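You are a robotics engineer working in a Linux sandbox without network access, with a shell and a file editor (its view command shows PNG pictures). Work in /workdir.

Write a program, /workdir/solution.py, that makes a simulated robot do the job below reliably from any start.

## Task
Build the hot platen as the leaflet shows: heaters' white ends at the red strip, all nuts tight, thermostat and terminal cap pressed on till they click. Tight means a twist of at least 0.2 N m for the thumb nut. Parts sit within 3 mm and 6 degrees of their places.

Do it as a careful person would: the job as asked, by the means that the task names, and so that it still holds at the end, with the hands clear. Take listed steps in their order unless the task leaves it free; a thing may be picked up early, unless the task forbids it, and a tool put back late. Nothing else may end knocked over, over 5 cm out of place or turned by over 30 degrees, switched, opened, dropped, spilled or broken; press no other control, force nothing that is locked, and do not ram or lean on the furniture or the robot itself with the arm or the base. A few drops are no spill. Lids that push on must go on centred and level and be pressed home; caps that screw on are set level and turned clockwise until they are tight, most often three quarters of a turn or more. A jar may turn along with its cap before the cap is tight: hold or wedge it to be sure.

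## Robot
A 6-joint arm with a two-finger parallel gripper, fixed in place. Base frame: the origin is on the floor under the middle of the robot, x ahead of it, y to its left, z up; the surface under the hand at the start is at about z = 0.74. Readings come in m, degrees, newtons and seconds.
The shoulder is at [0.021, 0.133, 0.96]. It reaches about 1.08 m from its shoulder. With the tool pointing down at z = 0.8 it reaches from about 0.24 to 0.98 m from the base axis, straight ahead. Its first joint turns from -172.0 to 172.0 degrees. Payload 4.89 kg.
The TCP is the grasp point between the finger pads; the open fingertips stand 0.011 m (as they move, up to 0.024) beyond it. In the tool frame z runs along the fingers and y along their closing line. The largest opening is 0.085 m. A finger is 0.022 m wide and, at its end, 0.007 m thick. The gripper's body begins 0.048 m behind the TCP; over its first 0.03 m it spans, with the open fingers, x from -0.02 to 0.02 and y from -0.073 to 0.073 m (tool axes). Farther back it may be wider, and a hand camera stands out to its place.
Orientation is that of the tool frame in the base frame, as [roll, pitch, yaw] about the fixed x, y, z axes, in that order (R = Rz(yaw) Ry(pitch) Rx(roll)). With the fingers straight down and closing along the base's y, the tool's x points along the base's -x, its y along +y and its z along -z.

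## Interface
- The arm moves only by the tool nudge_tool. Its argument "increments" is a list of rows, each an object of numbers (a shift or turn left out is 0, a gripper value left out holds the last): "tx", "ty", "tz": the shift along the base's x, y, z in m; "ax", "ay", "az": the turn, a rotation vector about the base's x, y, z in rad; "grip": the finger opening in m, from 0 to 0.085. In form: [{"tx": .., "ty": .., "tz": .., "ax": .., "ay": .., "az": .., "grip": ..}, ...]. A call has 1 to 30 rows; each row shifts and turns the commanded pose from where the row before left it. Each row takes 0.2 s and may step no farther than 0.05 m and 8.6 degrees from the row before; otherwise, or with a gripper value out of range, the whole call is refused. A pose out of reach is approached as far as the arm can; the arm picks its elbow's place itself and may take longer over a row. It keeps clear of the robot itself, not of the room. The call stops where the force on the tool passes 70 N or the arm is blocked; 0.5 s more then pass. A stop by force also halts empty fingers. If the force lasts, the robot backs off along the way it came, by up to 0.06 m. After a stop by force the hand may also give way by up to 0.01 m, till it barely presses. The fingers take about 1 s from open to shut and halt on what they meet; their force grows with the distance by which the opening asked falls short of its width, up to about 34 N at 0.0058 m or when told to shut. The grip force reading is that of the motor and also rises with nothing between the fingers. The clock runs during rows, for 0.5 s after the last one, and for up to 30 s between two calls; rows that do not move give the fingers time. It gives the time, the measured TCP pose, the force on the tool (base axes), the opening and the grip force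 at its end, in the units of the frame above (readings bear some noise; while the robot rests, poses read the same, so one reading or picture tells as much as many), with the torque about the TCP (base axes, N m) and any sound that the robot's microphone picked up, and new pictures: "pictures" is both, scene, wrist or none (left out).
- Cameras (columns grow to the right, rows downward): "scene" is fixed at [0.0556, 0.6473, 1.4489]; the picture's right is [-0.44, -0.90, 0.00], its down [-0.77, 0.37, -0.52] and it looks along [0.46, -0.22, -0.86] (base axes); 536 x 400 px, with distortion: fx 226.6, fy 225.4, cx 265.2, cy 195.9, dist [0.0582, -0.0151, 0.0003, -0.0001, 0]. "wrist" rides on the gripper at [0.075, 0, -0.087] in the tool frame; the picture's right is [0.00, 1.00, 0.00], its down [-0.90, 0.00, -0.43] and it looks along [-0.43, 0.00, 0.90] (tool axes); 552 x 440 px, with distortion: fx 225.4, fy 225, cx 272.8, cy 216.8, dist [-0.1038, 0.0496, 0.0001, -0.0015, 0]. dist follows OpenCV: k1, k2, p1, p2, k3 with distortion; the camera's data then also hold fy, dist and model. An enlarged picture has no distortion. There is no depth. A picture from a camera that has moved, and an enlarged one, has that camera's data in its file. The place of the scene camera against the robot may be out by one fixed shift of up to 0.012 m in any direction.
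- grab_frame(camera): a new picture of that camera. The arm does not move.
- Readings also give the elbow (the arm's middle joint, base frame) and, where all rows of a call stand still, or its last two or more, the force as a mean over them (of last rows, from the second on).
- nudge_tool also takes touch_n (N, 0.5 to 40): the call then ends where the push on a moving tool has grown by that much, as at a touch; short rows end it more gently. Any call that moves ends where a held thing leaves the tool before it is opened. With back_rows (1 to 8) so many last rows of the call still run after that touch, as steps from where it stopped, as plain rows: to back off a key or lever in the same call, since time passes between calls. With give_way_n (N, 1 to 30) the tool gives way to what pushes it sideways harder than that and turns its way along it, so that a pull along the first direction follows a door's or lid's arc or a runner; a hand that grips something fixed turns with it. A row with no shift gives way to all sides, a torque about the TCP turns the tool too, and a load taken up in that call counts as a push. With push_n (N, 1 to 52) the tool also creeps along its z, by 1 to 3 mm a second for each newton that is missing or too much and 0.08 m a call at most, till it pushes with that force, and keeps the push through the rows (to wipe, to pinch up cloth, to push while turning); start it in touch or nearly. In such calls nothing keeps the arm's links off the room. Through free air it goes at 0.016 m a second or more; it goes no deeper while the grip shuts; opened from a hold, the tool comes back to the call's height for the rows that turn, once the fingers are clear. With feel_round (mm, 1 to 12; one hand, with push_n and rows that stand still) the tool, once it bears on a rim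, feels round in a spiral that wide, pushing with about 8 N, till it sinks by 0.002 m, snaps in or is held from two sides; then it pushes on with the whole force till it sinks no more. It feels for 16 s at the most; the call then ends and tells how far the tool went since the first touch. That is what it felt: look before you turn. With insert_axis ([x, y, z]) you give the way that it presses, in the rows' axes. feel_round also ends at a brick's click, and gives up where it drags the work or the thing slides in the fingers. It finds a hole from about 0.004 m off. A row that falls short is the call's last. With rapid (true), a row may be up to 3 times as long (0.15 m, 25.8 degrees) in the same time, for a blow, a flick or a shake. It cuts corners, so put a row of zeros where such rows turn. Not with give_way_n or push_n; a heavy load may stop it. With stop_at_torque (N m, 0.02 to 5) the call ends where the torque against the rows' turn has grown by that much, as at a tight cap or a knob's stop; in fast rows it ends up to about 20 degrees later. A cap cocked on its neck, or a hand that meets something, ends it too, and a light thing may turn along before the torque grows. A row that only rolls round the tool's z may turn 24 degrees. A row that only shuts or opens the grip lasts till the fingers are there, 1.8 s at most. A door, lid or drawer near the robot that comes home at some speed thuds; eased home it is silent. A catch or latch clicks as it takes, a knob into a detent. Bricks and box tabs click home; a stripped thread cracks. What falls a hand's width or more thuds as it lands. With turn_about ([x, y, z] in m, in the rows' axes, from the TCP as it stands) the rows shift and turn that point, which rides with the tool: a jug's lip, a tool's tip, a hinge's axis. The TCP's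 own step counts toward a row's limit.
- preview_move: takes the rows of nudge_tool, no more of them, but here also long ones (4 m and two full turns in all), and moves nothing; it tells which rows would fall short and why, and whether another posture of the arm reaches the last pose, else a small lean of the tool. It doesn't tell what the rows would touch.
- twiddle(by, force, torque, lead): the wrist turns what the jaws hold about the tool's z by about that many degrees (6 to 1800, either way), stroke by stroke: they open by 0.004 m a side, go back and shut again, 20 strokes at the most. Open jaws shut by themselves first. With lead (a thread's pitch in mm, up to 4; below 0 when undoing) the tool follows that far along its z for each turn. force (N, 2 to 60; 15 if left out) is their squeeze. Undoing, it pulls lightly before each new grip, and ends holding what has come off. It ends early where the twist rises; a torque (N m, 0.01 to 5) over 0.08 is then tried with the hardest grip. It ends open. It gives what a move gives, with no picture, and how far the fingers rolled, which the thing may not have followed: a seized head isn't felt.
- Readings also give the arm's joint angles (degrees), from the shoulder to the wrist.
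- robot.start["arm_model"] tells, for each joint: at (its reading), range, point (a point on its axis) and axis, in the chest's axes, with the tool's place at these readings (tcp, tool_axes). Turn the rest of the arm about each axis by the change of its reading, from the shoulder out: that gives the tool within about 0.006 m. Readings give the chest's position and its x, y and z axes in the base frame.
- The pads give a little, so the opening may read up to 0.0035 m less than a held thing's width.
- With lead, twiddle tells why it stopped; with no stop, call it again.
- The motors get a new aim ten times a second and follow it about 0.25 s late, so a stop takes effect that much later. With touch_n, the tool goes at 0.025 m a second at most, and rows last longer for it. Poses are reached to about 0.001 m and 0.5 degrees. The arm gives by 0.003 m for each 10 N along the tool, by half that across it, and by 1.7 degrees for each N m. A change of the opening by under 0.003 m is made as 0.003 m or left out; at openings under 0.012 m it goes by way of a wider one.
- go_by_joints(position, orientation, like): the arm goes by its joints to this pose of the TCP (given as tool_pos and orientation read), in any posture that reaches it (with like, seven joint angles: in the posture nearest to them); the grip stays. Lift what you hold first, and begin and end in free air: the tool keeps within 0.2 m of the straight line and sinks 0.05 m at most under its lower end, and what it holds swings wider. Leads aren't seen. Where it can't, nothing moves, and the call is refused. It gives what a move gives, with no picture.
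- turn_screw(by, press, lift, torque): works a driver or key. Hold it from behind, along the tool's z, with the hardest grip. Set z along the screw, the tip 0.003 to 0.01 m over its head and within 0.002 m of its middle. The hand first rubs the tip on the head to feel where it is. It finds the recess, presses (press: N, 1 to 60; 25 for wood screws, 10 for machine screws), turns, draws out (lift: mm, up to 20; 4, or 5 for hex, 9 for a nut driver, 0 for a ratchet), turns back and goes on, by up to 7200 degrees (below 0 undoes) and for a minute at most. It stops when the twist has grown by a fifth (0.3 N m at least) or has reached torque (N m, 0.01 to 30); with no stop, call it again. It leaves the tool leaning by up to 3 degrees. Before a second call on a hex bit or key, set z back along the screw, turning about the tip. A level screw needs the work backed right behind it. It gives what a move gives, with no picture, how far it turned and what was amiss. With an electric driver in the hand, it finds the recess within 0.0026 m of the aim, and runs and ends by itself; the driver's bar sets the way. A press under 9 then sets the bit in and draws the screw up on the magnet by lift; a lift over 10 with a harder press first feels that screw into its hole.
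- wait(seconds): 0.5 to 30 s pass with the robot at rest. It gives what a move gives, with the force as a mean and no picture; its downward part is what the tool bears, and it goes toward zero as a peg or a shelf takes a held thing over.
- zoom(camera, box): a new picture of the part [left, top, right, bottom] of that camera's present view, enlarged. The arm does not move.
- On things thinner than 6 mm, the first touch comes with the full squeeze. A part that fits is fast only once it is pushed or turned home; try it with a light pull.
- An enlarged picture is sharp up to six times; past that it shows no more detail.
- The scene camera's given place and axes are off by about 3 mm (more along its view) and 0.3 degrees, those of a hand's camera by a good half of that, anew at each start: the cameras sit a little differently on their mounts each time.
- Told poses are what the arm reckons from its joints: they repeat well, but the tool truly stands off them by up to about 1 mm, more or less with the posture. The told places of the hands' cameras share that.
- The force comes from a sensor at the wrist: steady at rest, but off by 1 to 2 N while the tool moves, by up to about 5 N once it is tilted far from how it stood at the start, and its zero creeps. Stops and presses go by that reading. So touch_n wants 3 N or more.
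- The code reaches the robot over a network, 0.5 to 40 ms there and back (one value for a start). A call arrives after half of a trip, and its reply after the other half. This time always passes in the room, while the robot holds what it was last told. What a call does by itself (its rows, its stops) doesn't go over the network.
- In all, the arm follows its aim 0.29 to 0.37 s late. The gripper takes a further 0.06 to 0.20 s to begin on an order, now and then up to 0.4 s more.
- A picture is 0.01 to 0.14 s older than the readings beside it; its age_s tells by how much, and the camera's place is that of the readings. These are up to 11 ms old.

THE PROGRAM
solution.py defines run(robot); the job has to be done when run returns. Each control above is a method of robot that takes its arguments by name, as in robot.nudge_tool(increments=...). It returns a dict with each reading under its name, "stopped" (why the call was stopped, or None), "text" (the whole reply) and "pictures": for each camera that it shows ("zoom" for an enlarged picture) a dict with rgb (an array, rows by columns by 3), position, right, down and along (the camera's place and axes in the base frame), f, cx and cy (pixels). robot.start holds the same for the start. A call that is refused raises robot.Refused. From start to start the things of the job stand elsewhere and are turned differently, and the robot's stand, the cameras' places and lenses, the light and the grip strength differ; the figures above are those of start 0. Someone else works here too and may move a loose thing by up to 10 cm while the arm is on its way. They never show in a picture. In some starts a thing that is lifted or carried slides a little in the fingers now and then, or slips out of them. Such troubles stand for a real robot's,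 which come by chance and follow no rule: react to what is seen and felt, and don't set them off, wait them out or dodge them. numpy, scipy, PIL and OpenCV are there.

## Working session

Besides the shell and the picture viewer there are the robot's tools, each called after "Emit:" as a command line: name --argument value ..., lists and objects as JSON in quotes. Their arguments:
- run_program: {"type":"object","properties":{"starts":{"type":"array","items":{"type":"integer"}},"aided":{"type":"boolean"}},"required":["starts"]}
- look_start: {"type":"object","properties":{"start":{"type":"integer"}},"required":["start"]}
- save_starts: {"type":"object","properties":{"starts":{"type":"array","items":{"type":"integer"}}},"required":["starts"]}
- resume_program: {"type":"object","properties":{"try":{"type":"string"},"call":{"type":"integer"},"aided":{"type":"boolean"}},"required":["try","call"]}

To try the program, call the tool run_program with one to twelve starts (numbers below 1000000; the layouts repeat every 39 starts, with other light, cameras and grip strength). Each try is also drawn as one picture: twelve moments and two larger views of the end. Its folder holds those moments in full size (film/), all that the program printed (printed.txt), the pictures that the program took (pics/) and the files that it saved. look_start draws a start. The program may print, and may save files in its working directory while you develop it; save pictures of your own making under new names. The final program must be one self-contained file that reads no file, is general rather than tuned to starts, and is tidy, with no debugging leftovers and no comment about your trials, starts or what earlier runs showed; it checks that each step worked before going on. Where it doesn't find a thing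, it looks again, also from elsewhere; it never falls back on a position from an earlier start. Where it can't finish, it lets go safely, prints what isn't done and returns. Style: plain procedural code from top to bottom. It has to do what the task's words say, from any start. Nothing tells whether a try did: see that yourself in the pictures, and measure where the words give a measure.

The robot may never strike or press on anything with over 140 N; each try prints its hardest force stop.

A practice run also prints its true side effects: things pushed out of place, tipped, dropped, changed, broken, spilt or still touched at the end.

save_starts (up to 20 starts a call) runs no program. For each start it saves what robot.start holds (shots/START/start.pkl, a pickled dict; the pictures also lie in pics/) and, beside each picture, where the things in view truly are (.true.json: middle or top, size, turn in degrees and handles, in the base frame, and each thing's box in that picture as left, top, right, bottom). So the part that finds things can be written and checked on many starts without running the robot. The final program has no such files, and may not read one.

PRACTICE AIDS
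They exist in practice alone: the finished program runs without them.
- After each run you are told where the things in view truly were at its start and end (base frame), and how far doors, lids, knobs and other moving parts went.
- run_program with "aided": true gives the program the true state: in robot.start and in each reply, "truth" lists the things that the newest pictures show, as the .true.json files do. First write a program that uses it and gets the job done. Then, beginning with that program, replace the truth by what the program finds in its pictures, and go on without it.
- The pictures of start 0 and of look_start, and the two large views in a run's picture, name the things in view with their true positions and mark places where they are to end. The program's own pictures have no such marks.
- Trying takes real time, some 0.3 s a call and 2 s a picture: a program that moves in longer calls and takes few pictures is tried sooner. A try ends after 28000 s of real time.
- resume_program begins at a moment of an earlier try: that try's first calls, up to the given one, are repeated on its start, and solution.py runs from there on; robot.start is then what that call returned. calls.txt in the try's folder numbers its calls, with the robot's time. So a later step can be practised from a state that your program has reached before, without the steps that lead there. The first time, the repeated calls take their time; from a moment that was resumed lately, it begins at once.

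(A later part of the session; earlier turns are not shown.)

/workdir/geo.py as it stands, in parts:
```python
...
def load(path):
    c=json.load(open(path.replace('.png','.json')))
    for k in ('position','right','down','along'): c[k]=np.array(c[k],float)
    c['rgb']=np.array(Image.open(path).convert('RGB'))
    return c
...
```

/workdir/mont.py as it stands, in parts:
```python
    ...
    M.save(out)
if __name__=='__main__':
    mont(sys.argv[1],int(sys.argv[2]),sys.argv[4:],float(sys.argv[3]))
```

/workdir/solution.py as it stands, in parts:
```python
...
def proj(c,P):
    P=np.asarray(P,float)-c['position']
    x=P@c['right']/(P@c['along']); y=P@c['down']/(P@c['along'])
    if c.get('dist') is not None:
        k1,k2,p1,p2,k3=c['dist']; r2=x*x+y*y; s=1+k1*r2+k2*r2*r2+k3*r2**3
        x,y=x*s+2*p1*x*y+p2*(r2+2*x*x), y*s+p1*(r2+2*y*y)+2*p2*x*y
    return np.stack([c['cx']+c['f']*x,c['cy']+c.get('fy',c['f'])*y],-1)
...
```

Emit:
run_program --starts '[0,2,4]' --aided true

```text
start 0: the program ran to its end; ended at 35 s after 36 calls; force stops 0; side effects: none; picture: runs/007_start0/film.png
truly, at the start (base frame, m): cartridge heater middle [0.315, 0.697, 0.75], turned 104.0 degrees; cartridge heater middle [0.414, 0.706, 0.758], turned -22.0 degrees; cartridge heater middle [0.448, 0.693, 0.758], turned -22.0 degrees; cartridge heater middle [0.481, 0.68, 0.758], turned -22.0 degrees; heat sensor middle [0.658, 0.707, 0.754], turned 56.0 degrees; copper clamp bar middle [0.155, 0.851, 0.745], turned 36.0 degrees; insulating block middle [0.488, 0.829, 0.746], turned -46.0 degrees; copper clamp bar middle [0.339, 0.516, 0.745], turned 154.0 degrees; insulating block middle [0.33, 0.875, 0.746], turned 41.0 degrees; platen cover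 middle [0.904, 0.37, 0.767], turned -76.0 degrees; white spacer middle [0.457, 0.464, 0.747], turned 151.0 degrees; white spacer middle [0.556, 0.733, 0.747], turned 144.0 degrees; white spacer middle [0.714, 0.579, 0.747], turned -91.0 degrees; safety thermostat middle [0.657, 0.577, 0.749], turned -93.0 degrees; terminal cap middle [0.718, 0.192, 0.749], turned -112.0 degrees; thumb nut middle [0.527, 0.393, 0.747], turned 17.0 degrees
truly, at the end (base frame, m): cartridge heater middle [0.315, 0.697, 0.75], turned 104.0 degrees; cartridge heater middle [0.414, 0.706, 0.758], turned -22.0 degrees; cartridge heater middle [0.448, 0.693, 0.758], turned -22.0 degrees; cartridge heater middle [0.481, 0.68, 0.758], turned -22.0 degrees; heat sensor middle [0.658, 0.707, 0.754], turned 56.0 degrees; copper clamp bar middle [0.155, 0.851, 0.745], turned 36.0 degrees; insulating block middle [0.488, 0.829, 0.746], turned -46.0 degrees; copper clamp bar middle [0.339, 0.516, 0.745], turned 154.0 degrees; insulating block middle [0.33, 0.875, 0.746], turned 41.0 degrees; platen cover middle [0.904, 0.37, 0.767], turned -76.0 degrees; white spacer middle [0.457, 0.464, 0.747], turned 151.0 degrees; white spacer middle [0.556, 0.733, 0.747], turned 144.0 degrees; thumb nut middle [0.551, 0.315, 0.747], turned 156.0 degrees; heater stand middle [0.431, 0.7, 0.749], turned -22.0 degrees; heater plate middle [0.566, 0.523, 0.78], turned -45.0 degrees; sensor stand middle [0.633, 0.647, 0.75], turned -45.0 degrees

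start 2: the program ran to its end; ended at 32 s after 36 calls; force stops 0; side effects: none; picture: runs/007_start2/film.png
truly, at the start (base frame, m): cartridge heater middle [0.345, 0.748, 0.757], turned -71.0 degrees; cartridge heater middle [0.414, 0.683, 0.758], turned -47.0 degrees; cartridge heater middle [0.439, 0.657, 0.758], turned -47.0 degrees; cartridge heater middle [0.478, 0.565, 0.746], turned 135.0 degrees; heat sensor middle [0.801, 0.473, 0.754], turned 162.0 degrees; copper clamp bar middle [0.334, 0.505, 0.745], turned 149.0 degrees; insulating block middle [0.315, 0.758, 0.746], turned 43.0 degrees; copper clamp bar middle [0.33, 0.604, 0.745], turned -52.0 degrees; insulating block middle [0.163, 0.805, 0.746], turned -162.0 degrees; platen cover middle [0.819, 0.236, 0.767], turned -41.0 degrees; white spacer middle [0.556, 0.723, 0.747], turned -8.0 degrees; white spacer middle [0.418, 0.397, 0.747], turned -76.0 degrees; white spacer middle [0.618, 0.253, 0.747], turned -97.0 degrees; white spacer middle [0.642, 0.388, 0.747], turned 47.0 degrees; safety thermostat middle [0.72, 0.486, 0.749], turned 69.0 degrees; terminal cap middle [0.676, 0.189, 0.749], turned -50.0 degrees
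truly, at the end (base frame, m): cartridge heater middle [0.345, 0.748, 0.757], turned -71.0 degrees; cartridge heater middle [0.414, 0.683, 0.758], turned -47.0 degrees; cartridge heater middle [0.439, 0.657, 0.758], turned -47.0 degrees; cartridge heater middle [0.478, 0.565, 0.746], turned 135.0 degrees; heat sensor middle [0.801, 0.473, 0.754], turned 162.0 degrees; insulating block middle [0.315, 0.758, 0.746], turned 43.0 degrees; copper clamp bar middle [0.33, 0.604, 0.745], turned -52.0 degrees; insulating block middle [0.163, 0.805, 0.746], turned -162.0 degrees; platen cover middle [0.819, 0.236, 0.767], turned -41.0 degrees; white spacer middle [0.556, 0.723, 0.747], turned -8.0 degrees; white spacer middle [0.618, 0.253, 0.747], turned -97.0 degrees; white spacer middle [0.642, 0.388, 0.747], turned 47.0 degrees; safety thermostat middle [0.72, 0.486, 0.749], turned 69.0 degrees; terminal cap middle [0.676, 0.189, 0.749], turned -50.0 degrees; thumb nut middle [0.615, 0.342, 0.747], turned 14.0 degrees; thumb nut middle [0.541, 0.318, 0.747], turned 131.0 degrees

start 4: the program ran to its end; ended at 31 s after 34 calls; force stops 0; side effects: none; picture: runs/007_start4/film.png
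truly, at the start (base frame, m): cartridge heater middle [0.904, 0.319, 0.746], turned 63.0 degrees; cartridge heater middle [0.832, 0.245, 0.758], turned -73.0 degrees; cartridge heater middle [0.842, 0.211, 0.758], turned -73.0 degrees; cartridge heater middle [0.853, 0.176, 0.758], turned -73.0 degrees; heat sensor middle [0.797, -0.201, 0.754], turned 118.0 degrees; copper clamp bar middle [0.696, 0.469, 0.745], turned 2.0 degrees; insulating block middle [0.962, 0.169, 0.746], turned 92.0 degrees; copper clamp bar middle [0.89, 0.365, 0.745], turned 171.0 degrees; insulating block middle [0.986, 0.463, 0.746], turned -32.0 degrees; platen cover middle [0.982, -0.329, 0.767], turned 158.0 degrees; white spacer middle [0.64, 0.042, 0.747], turned 54.0 degrees; white spacer middle [0.662, 0.13, 0.747], turned -125.0 degrees; white spacer middle [0.603, 0.122, 0.747], turned -33.0 degrees; white spacer middle [0.769, -0.105, 0.747], turned -127.0 degrees; safety thermostat middle [0.958, -0.175, 0.749], turned 94.0 degrees; terminal cap middle [0.696, -0.219, 0.749], turned 19.0 degrees
truly, at the end (base frame, m): cartridge heater middle [0.904, 0.319, 0.746], turned 63.0 degrees; cartridge heater middle [0.832, 0.245, 0.758], turned -73.0 degrees; cartridge heater middle [0.842, 0.211, 0.758], turned -73.0 degrees; cartridge heater middle [0.853, 0.176, 0.758], turned -73.0 degrees; heat sensor middle [0.797, -0.201, 0.754], turned 118.0 degrees; copper clamp bar middle [0.696, 0.469, 0.745], turned 2.0 degrees; insulating block middle [0.962, 0.169, 0.746], turned 92.0 degrees; copper clamp bar middle [0.89, 0.365, 0.745], turned 171.0 degrees; insulating block middle [0.986, 0.463, 0.746], turned -32.0 degrees; platen cover middle [0.982, -0.329, 0.767], turned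 158.0 degrees; white spacer middle [0.64, 0.042, 0.747], turned 54.0 degrees; white spacer middle [0.662, 0.13, 0.747], turned -125.0 degrees; white spacer middle [0.603, 0.122, 0.747], turned -33.0 degrees; white spacer middle [0.769, -0.105, 0.747], turned -127.0 degrees; safety thermostat middle [0.958, -0.175, 0.749], turned 94.0 degrees; terminal cap middle [0.696, -0.219, 0.749], turned 19.0 degrees
```

```bash
cd /workdir; ls runs; ls -la runs/007*/; 
```

```text
002_start1
003_start1
004_start1
005_start1
006_start1
007_start0
007_start2
007_start4
runs/007_start0/:
total 14216
drwxr-xr-x  4 agent agent     4096 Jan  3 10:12 .
drwxr-xr-x 10 agent agent     4096 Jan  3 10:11 ..
-rw-r--r--  1 agent agent      631 Jan  1  1970 calls.txt
-rw-r--r--  1 agent agent 13256835 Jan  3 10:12 data.pkl
drwxr-xr-x  2 agent agent     4096 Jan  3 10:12 film
-rw-r--r--  1 agent agent  1272136 Jan  1  1970 film.png
drwxr-xr-x  2 agent agent     4096 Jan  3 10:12 pics
-rw-r--r--  1 agent agent        0 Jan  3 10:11 printed.txt
-rw-r--r--  1 agent agent     3592 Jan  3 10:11 solution.py

runs/007_start2/:
total 14088
drwxr-xr-x  4 agent agent     4096 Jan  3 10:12 .
drwxr-xr-x 10 agent agent     4096 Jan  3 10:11 ..
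-rw-r--r--  1 agent agent      631 Jan  1  1970 calls.txt
-rw-r--r--  1 agent agent 13256866 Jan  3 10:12 data.pkl
drwxr-xr-x  2 agent agent     4096 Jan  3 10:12 film
-rw-r--r--  1 agent agent  1139918 Jan  1  1970 film.png
drwxr-xr-x  2 agent agent     4096 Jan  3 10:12 pics
-rw-r--r--  1 agent agent        0 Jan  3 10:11 printed.txt
-rw-r--r--  1 agent agent     3592 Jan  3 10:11 solution.py

runs/007_start4/:
total 13500
drwxr-xr-x  4 agent agent     4096 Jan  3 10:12 .
drwxr-xr-x 10 agent agent     4096 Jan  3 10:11 ..
-rw-r--r--  1 agent agent      595 Jan  1  1970 calls.txt
-rw-r--r--  1 agent agent 12520358 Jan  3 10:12 data.pkl
drwxr-xr-x  2 agent agent     4096 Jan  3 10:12 film
-rw-r--r--  1 agent agent  1277199 Jan  1  1970 film.png
drwxr-xr-x  2 agent agent     4096 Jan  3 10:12 pics
-rw-r--r--  1 agent agent        0 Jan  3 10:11 printed.txt
-rw-r--r--  1 agent agent     3592 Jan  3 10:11 solution.py
```

```bash
cd /workdir; df -h . | tail -1; python3 - <<'EOF'
import pickle,numpy as np,cv2
rows=[]
for s in (0,4):
    D=pickle.load(open(f'runs/007_start{s}/data.pkl','rb'))
    for t in D['truth']:
        if 'plate' in t['name'] and 'cover' not in t['name'] or 'stand' in t['name']: print(t)
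    ims=[d['pic']['rgb'] for d in D['data'][:8]]
    rows+=[np.hstack(ims[:4]),np.hstack(ims[4:8])]
cv2.imwrite('pics/m1.png',cv2.resize(np.vstack(rows)[:,:,::-1],None,fx=.7,fy=.7,interpolation=cv2.INTER_AREA))
EOF
```

```text
/dev/vda        252G  1.5G   80G   2% /
```

View /workdir/pics/m1.png

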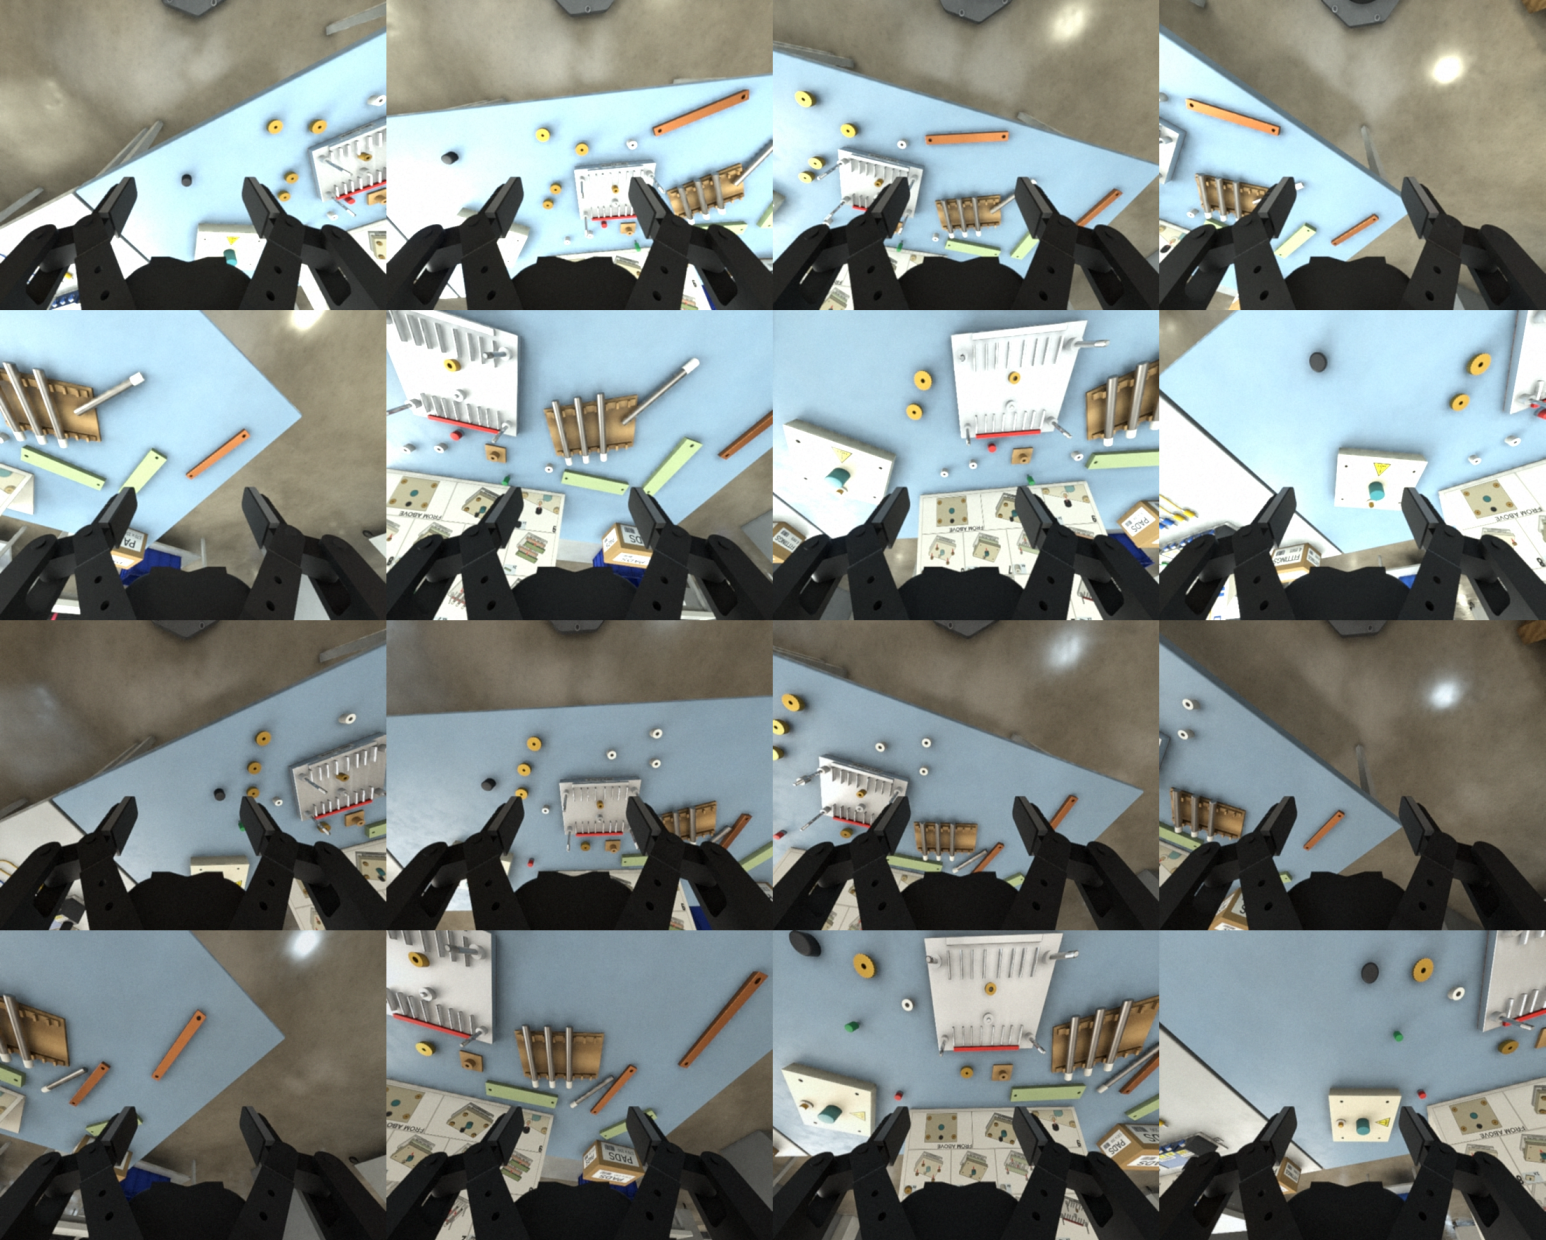

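Emit:
save_starts --starts '[39,40,41,42,43,44,45,46,47,48,49,50,51,52,53,54,55,56,57,58]'

```text
shots/39: start.pkl, pics/000_scene.true.json, pics/000_wrist.true.json
shots/40: start.pkl, pics/000_scene.true.json, pics/000_wrist.true.json
shots/41: start.pkl, pics/000_scene.true.json, pics/000_wrist.true.json
shots/42: start.pkl, pics/000_scene.true.json, pics/000_wrist.true.json
shots/43: start.pkl, pics/000_scene.true.json, pics/000_wrist.true.json
shots/44: start.pkl, pics/000_scene.true.json, pics/000_wrist.true.json
shots/45: start.pkl, pics/000_scene.true.json, pics/000_wrist.true.json
shots/46: start.pkl, pics/000_scene.true.json, pics/000_wrist.true.json
shots/47: start.pkl, pics/000_scene.true.json, pics/000_wrist.true.json
shots/48: start.pkl, pics/000_scene.true.json, pics/000_wrist.true.json
shots/49: start.pkl, pics/000_scene.true.json, pics/000_wrist.true.json
shots/50: start.pkl, pics/000_scene.true.json, pics/000_wrist.true.json
shots/51: start.pkl, pics/000_scene.true.json, pics/000_wrist.true.json
shots/52: start.pkl, pics/000_scene.true.json, pics/000_wrist.true.json
shots/53: start.pkl, pics/000_scene.true.json, pics/000_wrist.true.json
shots/54: start.pkl, pics/000_scene.true.json, pics/000_wrist.true.json
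shots/55: start.pkl, pics/000_scene.true.json, pics/000_wrist.true.json
shots/56: start.pkl, pics/000_scene.true.json, pics/000_wrist.true.json
shots/57: start.pkl, pics/000_scene.true.json, pics/000_wrist.true.json
shots/58: start.pkl, pics/000_scene.true.json, pics/000_wrist.true.json
```

Emit:
save_starts --starts '[78,79,80,81,82,83,84,85,86,87,88,89,90,91,92,93,94,95,96,97]'

```text
shots/78: start.pkl, pics/000_scene.true.json, pics/000_wrist.true.json
shots/79: start.pkl, pics/000_scene.true.json, pics/000_wrist.true.json
shots/80: start.pkl, pics/000_scene.true.json, pics/000_wrist.true.json
shots/81: start.pkl, pics/000_scene.true.json, pics/000_wrist.true.json
shots/82: start.pkl, pics/000_scene.true.json, pics/000_wrist.true.json
shots/83: start.pkl, pics/000_scene.true.json, pics/000_wrist.true.json
shots/84: start.pkl, pics/000_scene.true.json, pics/000_wrist.true.json
shots/85: start.pkl, pics/000_scene.true.json, pics/000_wrist.true.json
shots/86: start.pkl, pics/000_scene.true.json, pics/000_wrist.true.json
shots/87: start.pkl, pics/000_scene.true.json, pics/000_wrist.true.json
shots/88: start.pkl, pics/000_scene.true.json, pics/000_wrist.true.json
shots/89: start.pkl, pics/000_scene.true.json, pics/000_wrist.true.json
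shots/90: start.pkl, pics/000_scene.true.json, pics/000_wrist.true.json
shots/91: start.pkl, pics/000_scene.true.json, pics/000_wrist.true.json
shots/92: start.pkl, pics/000_scene.true.json, pics/000_wrist.true.json
shots/93: start.pkl, pics/000_scene.true.json, pics/000_wrist.true.json
shots/94: start.pkl, pics/000_scene.true.json, pics/000_wrist.true.json
shots/95: start.pkl, pics/000_scene.true.json, pics/000_wrist.true.json
shots/96: start.pkl, pics/000_scene.true.json, pics/000_wrist.true.json
shots/97: start.pkl, pics/000_scene.true.json, pics/000_wrist.true.json
```

```bash
cd /workdir; python3 - <<'EOF'
import numpy as np,cv2
T=[]
for s in list(range(20))+list(range(39,59))+list(range(78,98)):
    im=cv2.imread(f'shots/{s}/pics/000_wrist.png')[:340]
    im=cv2.resize(im,(190,117),interpolation=cv2.INTER_AREA); cv2.putText(im,str(s),(2,14),0,.5,(0,255,255)); T.append(im)
T+=[T[0]*0]*4
cv2.imwrite('pics/m1.png',np.vstack([np.hstack(T[i*8:i*8+8]) for i in range(8)]))
EOF
```

```text
(no output)
```

View /workdir/pics/m1.png

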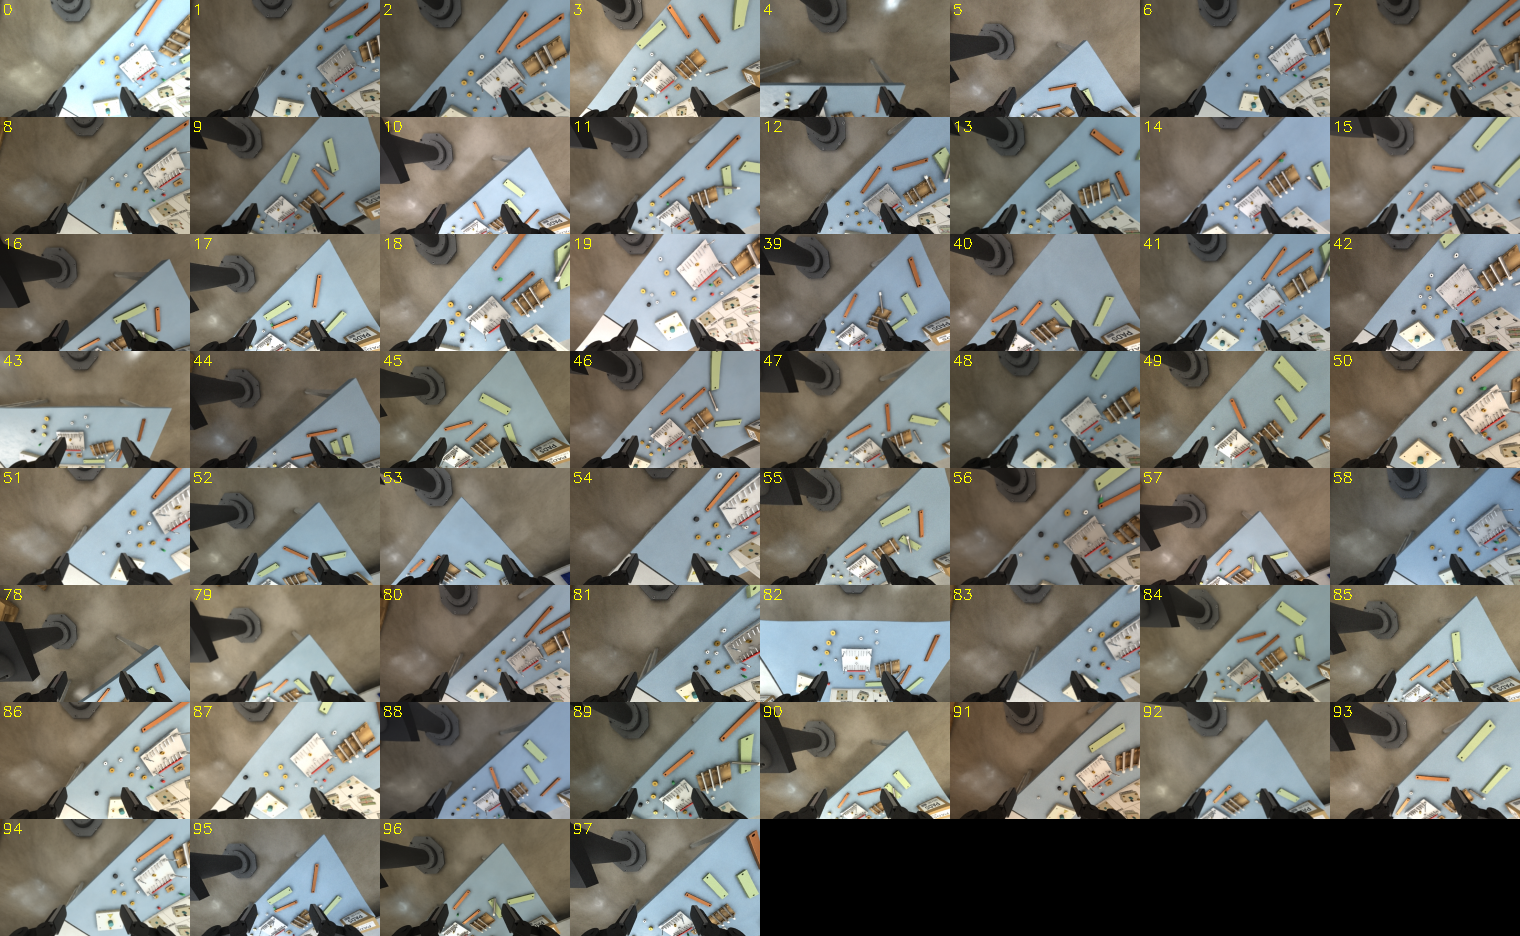

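```bash
cd /workdir
mkdir -p src; cat > src/a_head.py <<'EOF'
"""Builds the hot platen: heaters, thermostat, sensor, bars, blocks, spacers, cover, nuts, cap."""
import cv2
import numpy as np
from scipy import ndimage
from scipy.spatial.transform import Rotation

MM = 0.001
TABLE = 0.74
UP = np.array([0.0, 0.0, 1.0])
STATE = {}


# ---------------------------------------------------------------- poses (4 x 4 matrices)

def pose(position=(0, 0, 0), turn=None):
    matrix = np.eye(4)
    matrix[:3, 3] = position
    if turn is not None:
        matrix[:3, :3] = turn
    return matrix


def spin(axis, degrees):
    return Rotation.from_euler(axis, degrees, degrees=True).as_matrix()


def twist(six):
    """The pose of a shift (first three) and a rotation vector (last three)."""
    return pose(six[:3], cv2.Rodrigues(np.array(six[3:6], float))[0])


def inverse(matrix):
    return pose(-matrix[:3, :3].T @ matrix[:3, 3], matrix[:3, :3].T)


def carry(matrix, points):
    return np.asarray(points, float) @ matrix[:3, :3].T + matrix[:3, 3]


def shifted(matrix, shift):
    return pose(matrix[:3, 3] + shift, matrix[:3, :3])


def heading(vector):
    return np.degrees(np.arctan2(vector[1], vector[0]))


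def wrap(degrees):
    return (degrees + 180) % 360 - 180


def angle_between(a, b):
    return np.degrees(np.arccos(np.clip(np.dot(a, b) / np.linalg.norm(a) / np.linalg.norm(b), -1, 1)))


def apart(a, b):
    """The level distance between two poses."""
    return np.linalg.norm(a[:2, 3] - b[:2, 3])


EOF
cat > src/c_fit.py <<'EOF'
# ---------------------------------------------------------------- pictures and model fits

def camera_pose(view):
    return view["told"] @ twist(STATE["mount_error"])


def project(view, points, camera=None):
    local = carry(inverse(camera_pose(view) if camera is None else camera), points)
    return view["centre"] + view["f"] * local[..., :2] / np.maximum(local[..., 2:], 0.005)


def on_level(view, pixels, height):
    """Where the rays through these pixels meet the level plane at that height."""
    camera = camera_pose(view)
    flat = (np.asarray(pixels, float) - view["centre"]) / view["f"]
    rays = np.concatenate([flat, np.ones(flat.shape[:-1] + (1,))], -1) @ camera[:3, :3].T
    return camera[:3, 3] + rays * (height - camera[2, 3]) / np.minimum(rays[..., 2:], -0.05)


def pixels_per_metre(view, point):
    return view["f"] / max(carry(inverse(camera_pose(view)), point)[2], 0.02)


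def sample(image, pixels):
    grid = np.asarray(pixels, np.float32).reshape(len(pixels), -1, 2)
    values = cv2.remap(image, grid, None, cv2.INTER_LINEAR, borderMode=cv2.BORDER_REPLICATE)
    return values.reshape(np.shape(pixels)[:-1] + image.shape[2:])


def in_sight(view, pixels):
    """Which pixels lie in the picture and are not behind the hand."""
    height, width = view["clear"].shape
    u, v = np.round(pixels[..., 0]).astype(int), np.round(pixels[..., 1]).astype(int)
    inside = (u >= 1) & (u < width - 1) & (v >= 1) & (v < height - 1)
    return inside & view["clear"][np.clip(v, 0, height - 1), np.clip(u, 0, width - 1)]


def outline(view, place, points):
    """Evenly spread model points on the outline of a convex shape, with the outward normals in the picture."""
    flat = project(view, carry(place, points))
    order = cv2.convexHull(flat.astype(np.float32), returnPoints=False)[:, 0]
    order = np.append(order, order[0])
    steps = np.diff(flat[order], axis=0)
    lengths = np.maximum(np.linalg.norm(steps, axis=1), 1e-6)
    run = np.append(0, np.cumsum(lengths))
    count = int(np.clip(run[-1] / 3, 12, 120))
    at = (np.arange(count) + 0.5) * run[-1] / count
    side = np.searchsorted(run, at) - 1
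    share = ((at - run[side]) / lengths[side])[:, None]
    found = points[order[side]] * (1 - share) + points[order[side + 1]] * share
    normals = steps[side][:, ::-1] * [1, -1] / lengths[side, None]
    return found, normals


def find_edges(view, place, shape, reach):
    """Looks across a shape's outline, reach metres either way, for the edge that the shape should make."""
    points, normals = outline(view, place, shape["points"])
    pixels = project(view, carry(place, points))
    seen = in_sight(view, pixels)
    if "only" in shape:
        seen &= shape["only"](points)
    points, normals, pixels = points[seen], normals[seen], pixels[seen]
    if not len(points):
        return None
    scale = pixels_per_metre(view, carry(place, points.mean(0)))
    half = max(reach * scale, 2.0)
    step = max(half / 8, 0.5)
    offsets = np.arange(-np.ceil(half / step) - 3, np.ceil(half / step) + 4) * step
    across = pixels[:, None] + offsets[None, :, None] * normals[:, None]
    along = normals[:, None, ::-1] * [1, -1]
    profile = sum(sample(view["image"], across + k * along) for k in (-1, 0, 1)) / 3
    slope = ndimage.gaussian_filter1d(profile, 1.2, axis=1, order=1, mode="nearest") * max(3.0, 3.0 / step)
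    if shape["colour"] is None:
        strength = np.linalg.norm(slope, axis=2)
    else:
        strength = -slope @ np.array(shape["colour"], float)
    strength[~in_sight(view, across)] = 0
    peak = (strength[:, 1:-1] >= strength[:, :-2]) & (strength[:, 1:-1] > strength[:, 2:])
    merit = np.where(peak, np.sqrt(np.maximum(strength[:, 1:-1], 0)), 0) * np.exp(-0.5 * (offsets[1:-1] / half) ** 2)
    best = np.argmax(merit, axis=1) + 1
    rows = np.arange(len(best))
    left, mid, right = strength[rows, best - 1], strength[rows, best], strength[rows, best + 1]
    fine = np.clip(0.5 * (left - right) / np.minimum(left - 2 * mid + right, -1e-6), -1, 1)
    targets = pixels + (offsets[best] + fine * step)[:, None] * normals
    weights = np.where(merit[rows, best - 1] > 0, np.clip((mid - 3) / 10, 0, 1), 0)
    return {"view": view, "points": points, "normals": normals, "targets": targets, "weights": weights, "scale": scale}


def edge_errors(edges, place, mount_error):
    """How far each found edge lies from the model's, in pixels."""
    cameras = {id(e["view"]): e["view"]["told"] @ twist(mount_error) for e in edges}
    return np.concatenate([
        np.sum((project(e["view"], carry(place, e["points"]), cameras[id(e["view"])]) - e["targets"]) * e["normals"], 1)
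        for e in edges])


def fit(views, shapes, guess, freedom, reaches=(3, 1.5, 0.7, 0.5), calibrate=False):
    """Moves a model from a guessed pose onto the edges in the pictures.

    freedom gives the likely error of the guess in the model's axes (three shifts in mm, three turns in degrees),
    reaches the width of each round's search in mm. With calibrate, the camera's mount is fitted too.
    Returns the pose and the share of the outlines that the pictures bear out.
    """
    spread = np.maximum(np.r_[np.array(freedom[:3]) * MM, np.radians(freedom[3:])], 1e-7)
    state = np.zeros(6)
    if calibrate:
        spread = np.r_[spread, [3 * MM] * 3, np.radians([0.3] * 3)]
        state = np.r_[state, STATE["mount_error"]]
    score = 0.0
    for reach in reaches:
        place = guess @ twist(state)
        edges = [find_edges(view, place, shape, reach * MM) for view in views for shape in shapes]
        edges = [e for e in edges if e]
        if not edges:
            return guess, 0.0
        weights = np.concatenate([e["weights"] for e in edges])
        scales = np.concatenate([np.full(len(e["weights"]), e["scale"]) for e in edges])
        slack = np.maximum(0.35 * reach * MM * scales, 0.6)

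        def errors_at(x):
            return edge_errors(edges, guess @ twist(x), x[6:] if calibrate else STATE["mount_error"])

        errors = errors_at(state)
        slopes = np.stack([(errors_at(state + 1e-5 * unit) - errors) / 1e-5 for unit in np.eye(len(state))], 1)
        for _ in range(4):
            trust = weights / (1 + (errors / slack) ** 2) ** 2 / (2 * slack) ** 2
            normal = slopes.T @ (slopes * trust[:, None]) + np.diag(spread ** -2)
            state = state - np.linalg.solve(normal, slopes.T @ (trust * errors) + state / spread ** 2)
            errors = errors_at(state)
        if calibrate:
            STATE["mount_error"] = state[6:].copy()
        score = np.sum(weights * (np.abs(errors) < np.maximum(0.4 * MM * scales, 0.9))) / max(len(weights), 30)
    return guess @ twist(state), score


EOF
cat > src/b_shapes.py <<'EOF'
# ---------------------------------------------------------------- shapes of the parts (given in mm)

def ring(radius, z, x=0, y=0):
    turn = np.linspace(0, 2 * np.pi, 48, endpoint=False)
    return np.stack([x + radius * np.cos(turn), y + radius * np.sin(turn), np.full(48, z)], 1) * MM


def barrel(radius, low, high, fillet=0, x=0, y=0):
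    """An upright cylinder whose top edge is rounded."""
    top = [ring(radius - fillet * (1 - np.cos(a)), high - fillet * (1 - np.sin(a)), x, y)
           for a in np.linspace(0, np.pi / 2, 4 if fillet else 1)]
    return np.vstack([ring(radius, low, x, y)] + top)


def cuboid(xs, ys, zs):
    return np.array([(x, y, z) for x in xs for y in ys for z in zs], float) * MM


def shape(points, colour, **more):
    """A convex outline; colour weighs red, green and blue so that the inside is higher than the outside."""
    return dict(points=points, colour=colour, **more)


BRIGHT, DARK = (0.7, 0.3, 0), (-0.5, -0.5, 0)
RED, WARM, GREEN, PALE_GREEN, TEAL = (1, -0.5, -0.5), (1, 0, -1), (-0.5, 1, -0.5), (0, 1, -1), (-1, 0.5, 0.5)


def finger_reach(opening):
    """How far the fingertips stand beyond the TCP."""
    return np.interp(opening, [0, 0.016, 0.03, 0.04, 0.05, 0.07, 0.085], [24.2, 24.4, 24, 22.9, 21.3, 16.5, 11.1]) * MM


def hand_pieces(opening):
    """Convex pieces that cover the fingers, their links and the gripper's body, in the tool frame."""
    half, tip = opening / 2 / MM, finger_reach(opening) / MM
    pieces = [cuboid((-20, 20), (-45, 45), (-75, -47))]
    for side in (np.array([1, 1, 1]), np.array([1, -1, 1])):
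        pieces.append(cuboid((-11, 11), (half + 0.3, half + 7.5), (tip - 38, tip)) * side)
        pieces.append(np.vstack([cuboid((-8, 8), (half + 5, half + 12), (tip - 3,)),
                                 cuboid((-8, 8), (half + 5, half + 17), (tip - 15, tip - 40))]) * side)
        pieces.append(np.vstack([cuboid((-19, 19), (half + 2, half + 19), (tip - 32,)),
                                 cuboid((-19, 19), (min(half + 2, 8), half + 40), (-47,))]) * side)
    return pieces


EOF
cat > off.py <<'EOF'
"""offline helpers"""
import json,glob,numpy as np,cv2
from PIL import Image
import sys
exec(''.join(open(f).read() for f in sorted(glob.glob('/workdir/src/[a-e]_*.py'))))
STATE['mount_error']=np.zeros(6)
MOUNT=pose([.075,0,-.087],np.array([[0,1,0],[-.903,0,-.4297],[-.4297,0,.903]]).T)
def mkview(c,opening=.085,balance=True):
    told=pose(c['position'],Rotation.from_matrix(np.stack([c['right'],c['down'],c['along']],1)).as_matrix())
    v=dict(told=told,f=c['f'],centre=np.array([c['cx'],c['cy']]),image=c['rgb'].astype(np.float32),rgb=c['rgb'])
    tool=told@inverse(MOUNT); m=np.zeros(c['rgb'].shape[:2],np.uint8)
    for p in hand_pieces(opening):
        cv2.fillConvexPoly(m,cv2.convexHull(project(v,carry(tool,p)).astype(np.int32)),1)
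    v['clear']=m==0; v['tool']=tool
    return v
def loadview(path,opening=.085):
    c=json.load(open(path.replace('.png','.json'))); c['rgb']=np.array(Image.open(path).convert('RGB'))
    return mkview(c,opening)
def draw(view,items,k=1,mask=False):
    im=cv2.resize(np.clip(view['image'],0,255).astype(np.uint8)[:,:,::-1],None,fx=k,fy=k,interpolation=cv2.INTER_CUBIC).copy()
    if mask:
        cs,_=cv2.findContours(cv2.resize((~view['clear']).astype(np.uint8),None,fx=k,fy=k),cv2.RETR_LIST,cv2.CHAIN_APPROX_NONE); cv2.drawContours(im,cs,-1,(0,255,255),1)
    for shapes,place in items:
        for s in shapes:
            pts,_=outline(view,place,s['points'])
            for u in project(view,carry(place,pts)):
                if np.abs(u).max()<3000: cv2.circle(im,tuple(int(x) for x in ((u+.5)*k-.5)*16),int(16*.8),(255,0,255),-1,cv2.LINE_AA,4)
    return im
def grid(ims,cols,out='/workdir/pics/m1.png',k=1):
    h=max(i.shape[0] for i in ims);w=max(i.shape[1] for i in ims)
    ims=[cv2.copyMakeBorder(i,0,h-i.shape[0],0,w-i.shape[1],cv2.BORDER_CONSTANT) for i in ims]
    while len(ims)%cols: ims.append(ims[0]*0)
    M=np.vstack([np.hstack(ims[i:i+cols]) for i in range(0,len(ims),cols)])
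    if k!=1: M=cv2.resize(M,None,fx=k,fy=k,interpolation=cv2.INTER_AREA)
    cv2.imwrite(out,M)
def show(P): return np.round(np.r_[(P[:3,3]-[0,0,TABLE])*1e3,Rotation.from_matrix(P[:3,:3]).as_euler('xyz',degrees=True)],2)
EOF
cat > meas.py <<'EOF'
from off import *
from scipy.optimize import least_squares
def fit_dims(views,make,dims,place,free,reaches=(2,1,.7,.5,.5),cal=False,prior=5):
    """joint fit of pose, dims (dict), optionally mount"""
    names=list(dims); x=np.r_[np.zeros(6),[dims[n] for n in names],STATE['mount_error']*1e3]; x0=x.copy()
    sig=np.r_[np.array(free)+1e-6,[prior]*len(names),([3]*3+[5]*3) if cal else [1e-6]*6]
    P=lambda x: place@twist(np.r_[x[:3]*MM,np.radians(x[3:6])])
    for reach in reaches:
        sh=make(dict(zip(names,x[6:-6]))); STATE['mount_error']=x[-6:]*MM
        E=[(i,find_edges(v,P(x),s,reach*MM)) for v in views for i,s in enumerate(sh)]; E=[(i,e) for i,e in E if e]
        # derivative of sample points wrt dims via nearest model vertices
        D=[]
        sh2=[make(dict(zip(names,x[6:-6]+.01*u))) for u in np.eye(len(names))]
        for i,e in E:
            pts=sh[i]['points']; flat=project(e['view'],carry(P(x),pts)); order=cv2.convexHull(flat.astype(np.float32),returnPoints=False)[:,0]
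            A=pts[order];B=np.roll(A,-1,0); d=B-A
            t=np.clip(np.einsum('nkj,kj->nk',e['points'][:,None]-A,d)/np.maximum((d*d).sum(1),1e-15),0,1)
            k=np.argmin(np.linalg.norm(A+t[...,None]*d-e['points'][:,None],axis=2),1); tt=t[np.arange(len(k)),k][:,None]
            D.append(np.stack([((s2[i]['points']-pts)[order[k]]*(1-tt)+(s2[i]['points']-pts)[np.roll(order,-1)[k]]*tt)/.01 for s2 in sh2],2))
        xb=x.copy(); w=np.concatenate([e['weights'] for i,e in E])
        def res(y):
            ed=[dict(e,points=e['points']+d@(y[6:-6]-xb[6:-6])) for (i,e),d in zip(E,D)]
            return np.r_[edge_errors(ed,P(y),y[-6:]*MM)*w,(y-x0)/sig]
        s=least_squares(res,x,loss='cauchy',f_scale=max(.5,reach),x_scale=np.minimum(sig,1),max_nfev=15); x=s.x
    STATE['mount_error']=x[-6:]*MM
    print({n:round(float(v),2) for n,v in zip(names,x[6:-6])},show(P(x)),'med res %.2f'%np.median(np.abs(s.fun)))
    return P(x),make(dict(zip(names,x[6:-6])))
if __name__=='__main__':
    STATE['mount_error']=np.r_[np.array([-1.6,-3.3,1.5])*MM,np.radians([-.05,-.02,-.38])]
    V=[loadview('runs/004_start1/pics/%03d_zoom.png'%i) for i in (16,17,19,20,23,24,26,27,30,31)]
    B=pose([.6013,.4176,TABLE],spin('z',-44.4))
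    def base(d):
        return [shape(cuboid((-d['px'],d['px']),(-d['py'],d['py']),(15,)),BRIGHT),shape(cuboid((-d['rx'],d['rx']),(d['ry0'],d['ry1']),(15,d['rz'])),RED),
          shape(barrel(d['sr'],15,d['sz'],y=-d['sy']),WARM),shape(ring(d['sh'],d['sz'],y=-d['sy']),DARK)]+[shape(barrel(d['tr'],27,d['tz'],.7,x=a*d['tx'],y=b*d['ty']),None,only=lambda p:p[:,2]>.03) for a in (1,-1) for b in (1,-1)]+\
          [shape(barrel(d['cr'],15,d['cz'],x=a*d['tx'],y=b*d['ty']),None) for a in (1,-1) for b in (1,-1)]+[shape(barrel(d['qr'],15,d['qz'],y=d['qy']),None),shape(barrel(d['nr'],d['qz'],d['nz'],.8,y=d['qy']),None,only=lambda p:p[:,2]>.027)]
    P,sh=fit_dims(V,base,dict(px=84,py=74,rx=57,ry0=66,ry1=72,rz=23,sr=7.3,sz=28,sy=20,sh=3.2,tr=3,tz=78,tx=71.5,ty=52,cr=7,cz=27,qr=7.5,qz=25,qy=20,nr=3,nz=31),B,[3,3,3,.2,.2,3],cal=True)
    print(STATE['mount_error']*1e3); np.save('mount1.npy',STATE['mount_error'])
    grid([draw(V[i],[(sh,P)],mask=True) for i in (2,4,6,7,8,9)],3)
EOF
python3 meas.py
```

```text
{'px': 84.19, 'py': 74.43, 'rx': 57.4, 'ry0': 68.49, 'ry1': 73.54, 'rz': 21.83, 'sr': 7.39, 'sz': 27.12, 'sy': 19.83, 'sh': 3.3, 'tr': 2.94, 'tz': 76.99, 'tx': 71.71, 'ty': 51.82, 'cr': 6.94, 'cz': 27.92, 'qr': 7.93, 'qz': 25.08, 'qy': 20.05, 'nr': 2.99, 'nz': 30.74} [ 6.0143e+02  4.1750e+02  1.2500e+00 -2.0000e-02 -2.6000e-01 -4.4620e+01] med res 0.36
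[-1.27490782 -1.66786595 -0.33563425  5.02070988 -1.77004326 -3.34913038]
```

View /workdir/pics/m1.png

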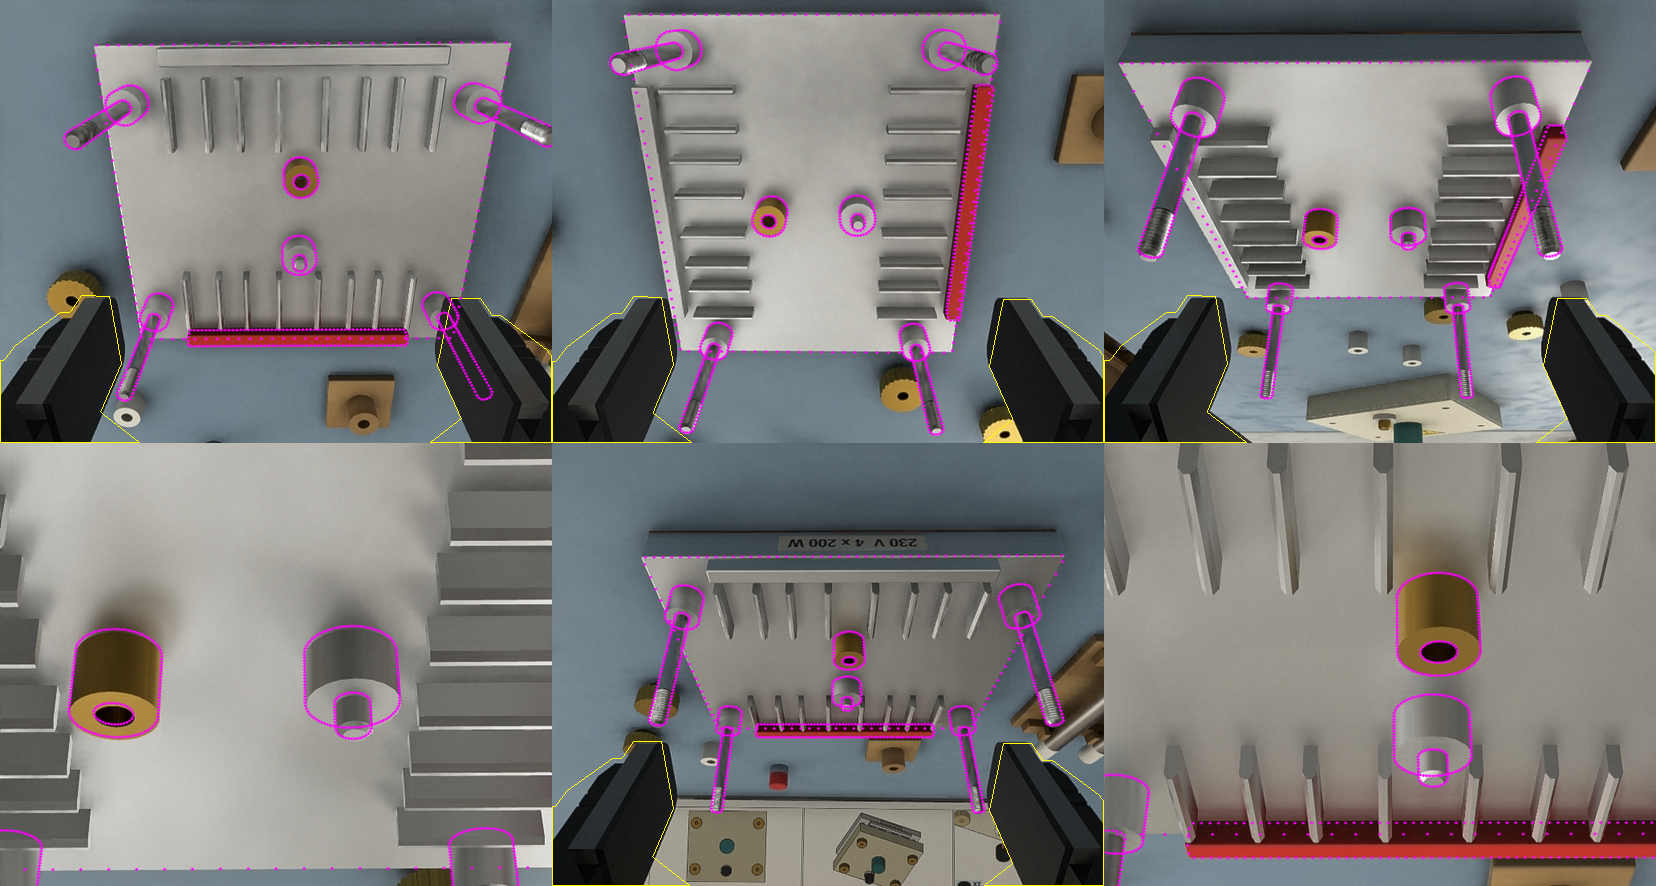

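```bash
cd /workdir; cat > meas2.py <<'EOF'
from meas import *
m=np.load('mount1.npy'); STATE['mount_error']=m
F=sorted(glob.glob('runs/005_start1/pics/*zoom.png'))
names=['nut','cap','spacer','cover','thermo','holder','tray','heat','block','bar','sensor']
V={n:[loadview(F[2*i]),loadview(F[2*i+1])] for i,n in enumerate(names)}
G=sorted(glob.glob('runs/006_start1/pics/*zoom.png'))
out=[]
def do(n,xy,yaw,make,dims,free=[3,3,.7,0,0,0],R=None,z=0):
    print(n,end=' ')
    P,sh=fit_dims(V[n],make,dims,pose([*xy,TABLE+z],spin('z',yaw) if R is None else R),free,reaches=(2,1.5,1,.7,.5,.5))
    out.append(draw(V[n][1],[(sh,P)]))
do('nut',(.507,.304),0,lambda d:[shape(ring(d['r'],d['h']),WARM),shape(ring(d['q'],d['h']),DARK),shape(barrel(d['r'],d['l'],d['h']),WARM)],dict(r=12.3,h=14.5,q=3.1,l=3))
do('cap',(.641,.125),0,lambda d:[shape(barrel(d['r'],0,d['h'],d['f']),DARK)],dict(r=11.7,h=18,f=3))
do('spacer',(.726,.277),0,lambda d:[shape(ring(d['r'],d['h']),BRIGHT),shape(ring(d['q'],d['h']),DARK),shape(barrel(d['r'],0,d['h']),WARM)],dict(r=8,h=14,q=3.5))
do('thermo',(.767,.507),0,lambda d:[shape(barrel(d['r'],d['l'],d['h'],d['f']),RED)],dict(r=8,h=18,l=6,f=1.5))
do('sensor',(.457,.433),0,lambda d:[shape(barrel(d['r'],d['l'],d['h'],d['f']),GREEN),shape(barrel(d['q'],0,d['l']),None,only=lambda p:p[:,2]<.004)],dict(r=6.5,h=29,l=9,f=1.5,q=2.8))
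slab=lambda c,h:(lambda d:[shape(cuboid((-d['l'],d['l']),(-d['w'],d['w']),(h,)),c)]+[shape(ring(d['q'],h,x=s*d['x'],y=d['y']),DARK) for s in (1,-1)])
do('bar',(.387,.52),-39,slab(WARM,10),dict(l=81,w=9,q=3.8,x=72,y=0),[3,3,2,0,0,3])
do('block',(.378,.872),175,slab(PALE_GREEN,12),dict(l=81,w=19,q=3.8,x=72,y=0),[3,3,2,0,0,3])
do('cover',(.918,.156),75,lambda d:[shape(cuboid((-d['l'],d['l']),(-d['w'],d['w']),(d['h'],)),BRIGHT),shape(barrel(d['kr'],d['h'],d['kh'],d['kf'],y=d['ky']),TEAL),shape(barrel(d['tr'],d['t0'],d['t1'],.8,y=d['ty']),WARM),shape(barrel(d['fr'],d['h'],d['t0'],y=d['ty']),(-1,0,1))]+[shape(ring(d['q'],d['h'],x=a*d['x'],y=b*d['y']),DARK) for a in (1,-1) for b in (1,-1)],
   dict(l=90,w=80,h=26,kr=17,kh=55,kf=1.5,ky=0,tr=6.5,t0=30,t1=39,ty=54,fr=12.5,q=3.8,x=72,y=52),[3,3,.5,0,0,3])
rod=lambda r,a,b,f=0: barrel(r,a,b,f)@spin('y',90).T
do('tray',(.504,.587),37,lambda d:[shape(rod(d['r'],-d['l'],d['l']),None),shape(rod(d['r'],d['a'],d['l']),BRIGHT)],dict(r=6,l=65,a=47),[3,3,2,0,0,3],z=.018)
grid(out,3,k=.8)
EOF
python3 meas2.py
```

```text
nut {'r': 12.79, 'h': 15.36, 'q': 3.29, 'l': 5.25} [ 5.0737e+02  3.0405e+02  4.0000e-02 -0.0000e+00  0.0000e+00  0.0000e+00] med res 0.59
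cap {'r': 11.87, 'h': 17.88, 'f': 2.7} [ 6.4143e+02  1.2503e+02  4.3000e-01 -0.0000e+00 -0.0000e+00 -0.0000e+00] med res 0.13
spacer {'r': 8.01, 'h': 13.94, 'q': 3.49} [ 7.2632e+02  2.7696e+02  2.5000e-01 -0.0000e+00 -0.0000e+00 -0.0000e+00] med res 0.13
thermo {'r': 8.0, 'h': 18.34, 'l': 6.95, 'f': 1.84} [ 7.6705e+02  5.0794e+02  2.0000e-02 -0.0000e+00  0.0000e+00  0.0000e+00] med res 0.20
sensor {'r': 6.44, 'h': 29.19, 'l': 11.1, 'f': 1.63, 'q': 2.89} [ 4.5731e+02  4.3303e+02 -3.3000e-01 -0.0000e+00 -0.0000e+00 -0.0000e+00] med res 0.27
bar {'l': 80.47, 'w': 8.82, 'q': 3.96, 'x': 71.67, 'y': 0.06} [ 3.8701e+02  5.1996e+02 -1.8000e-01  0.0000e+00 -0.0000e+00 -3.8780e+01] med res 0.16
block {'l': 80.62, 'w': 18.83, 'q': 3.81, 'x': 71.71, 'y': -0.13} [ 3.7812e+02  8.7237e+02  2.1000e-01 -0.0000e+00  0.0000e+00  1.7572e+02] med res 0.18
cover {'l': 89.36, 'w': 79.61, 'h': 27.11, 'kr': 16.63, 'kh': 55.16, 'kf': 1.9, 'ky': 0.05, 'tr': 6.67, 't0': 32.27, 't1': 40.09, 'ty': 54.85, 'fr': 12.92, 'q': 3.91, 'x': 71.53, 'y': 51.8} [ 9.1803e+02  1.5581e+02  3.0000e-02 -0.0000e+00  0.0000e+00  7.5710e+01] med res 0.14
tray {'r': 6.18, 'l': 64.38, 'a': 49.04} [504.86 587.69  17.76  -0.    -0.    37.45] med res 0.20
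```

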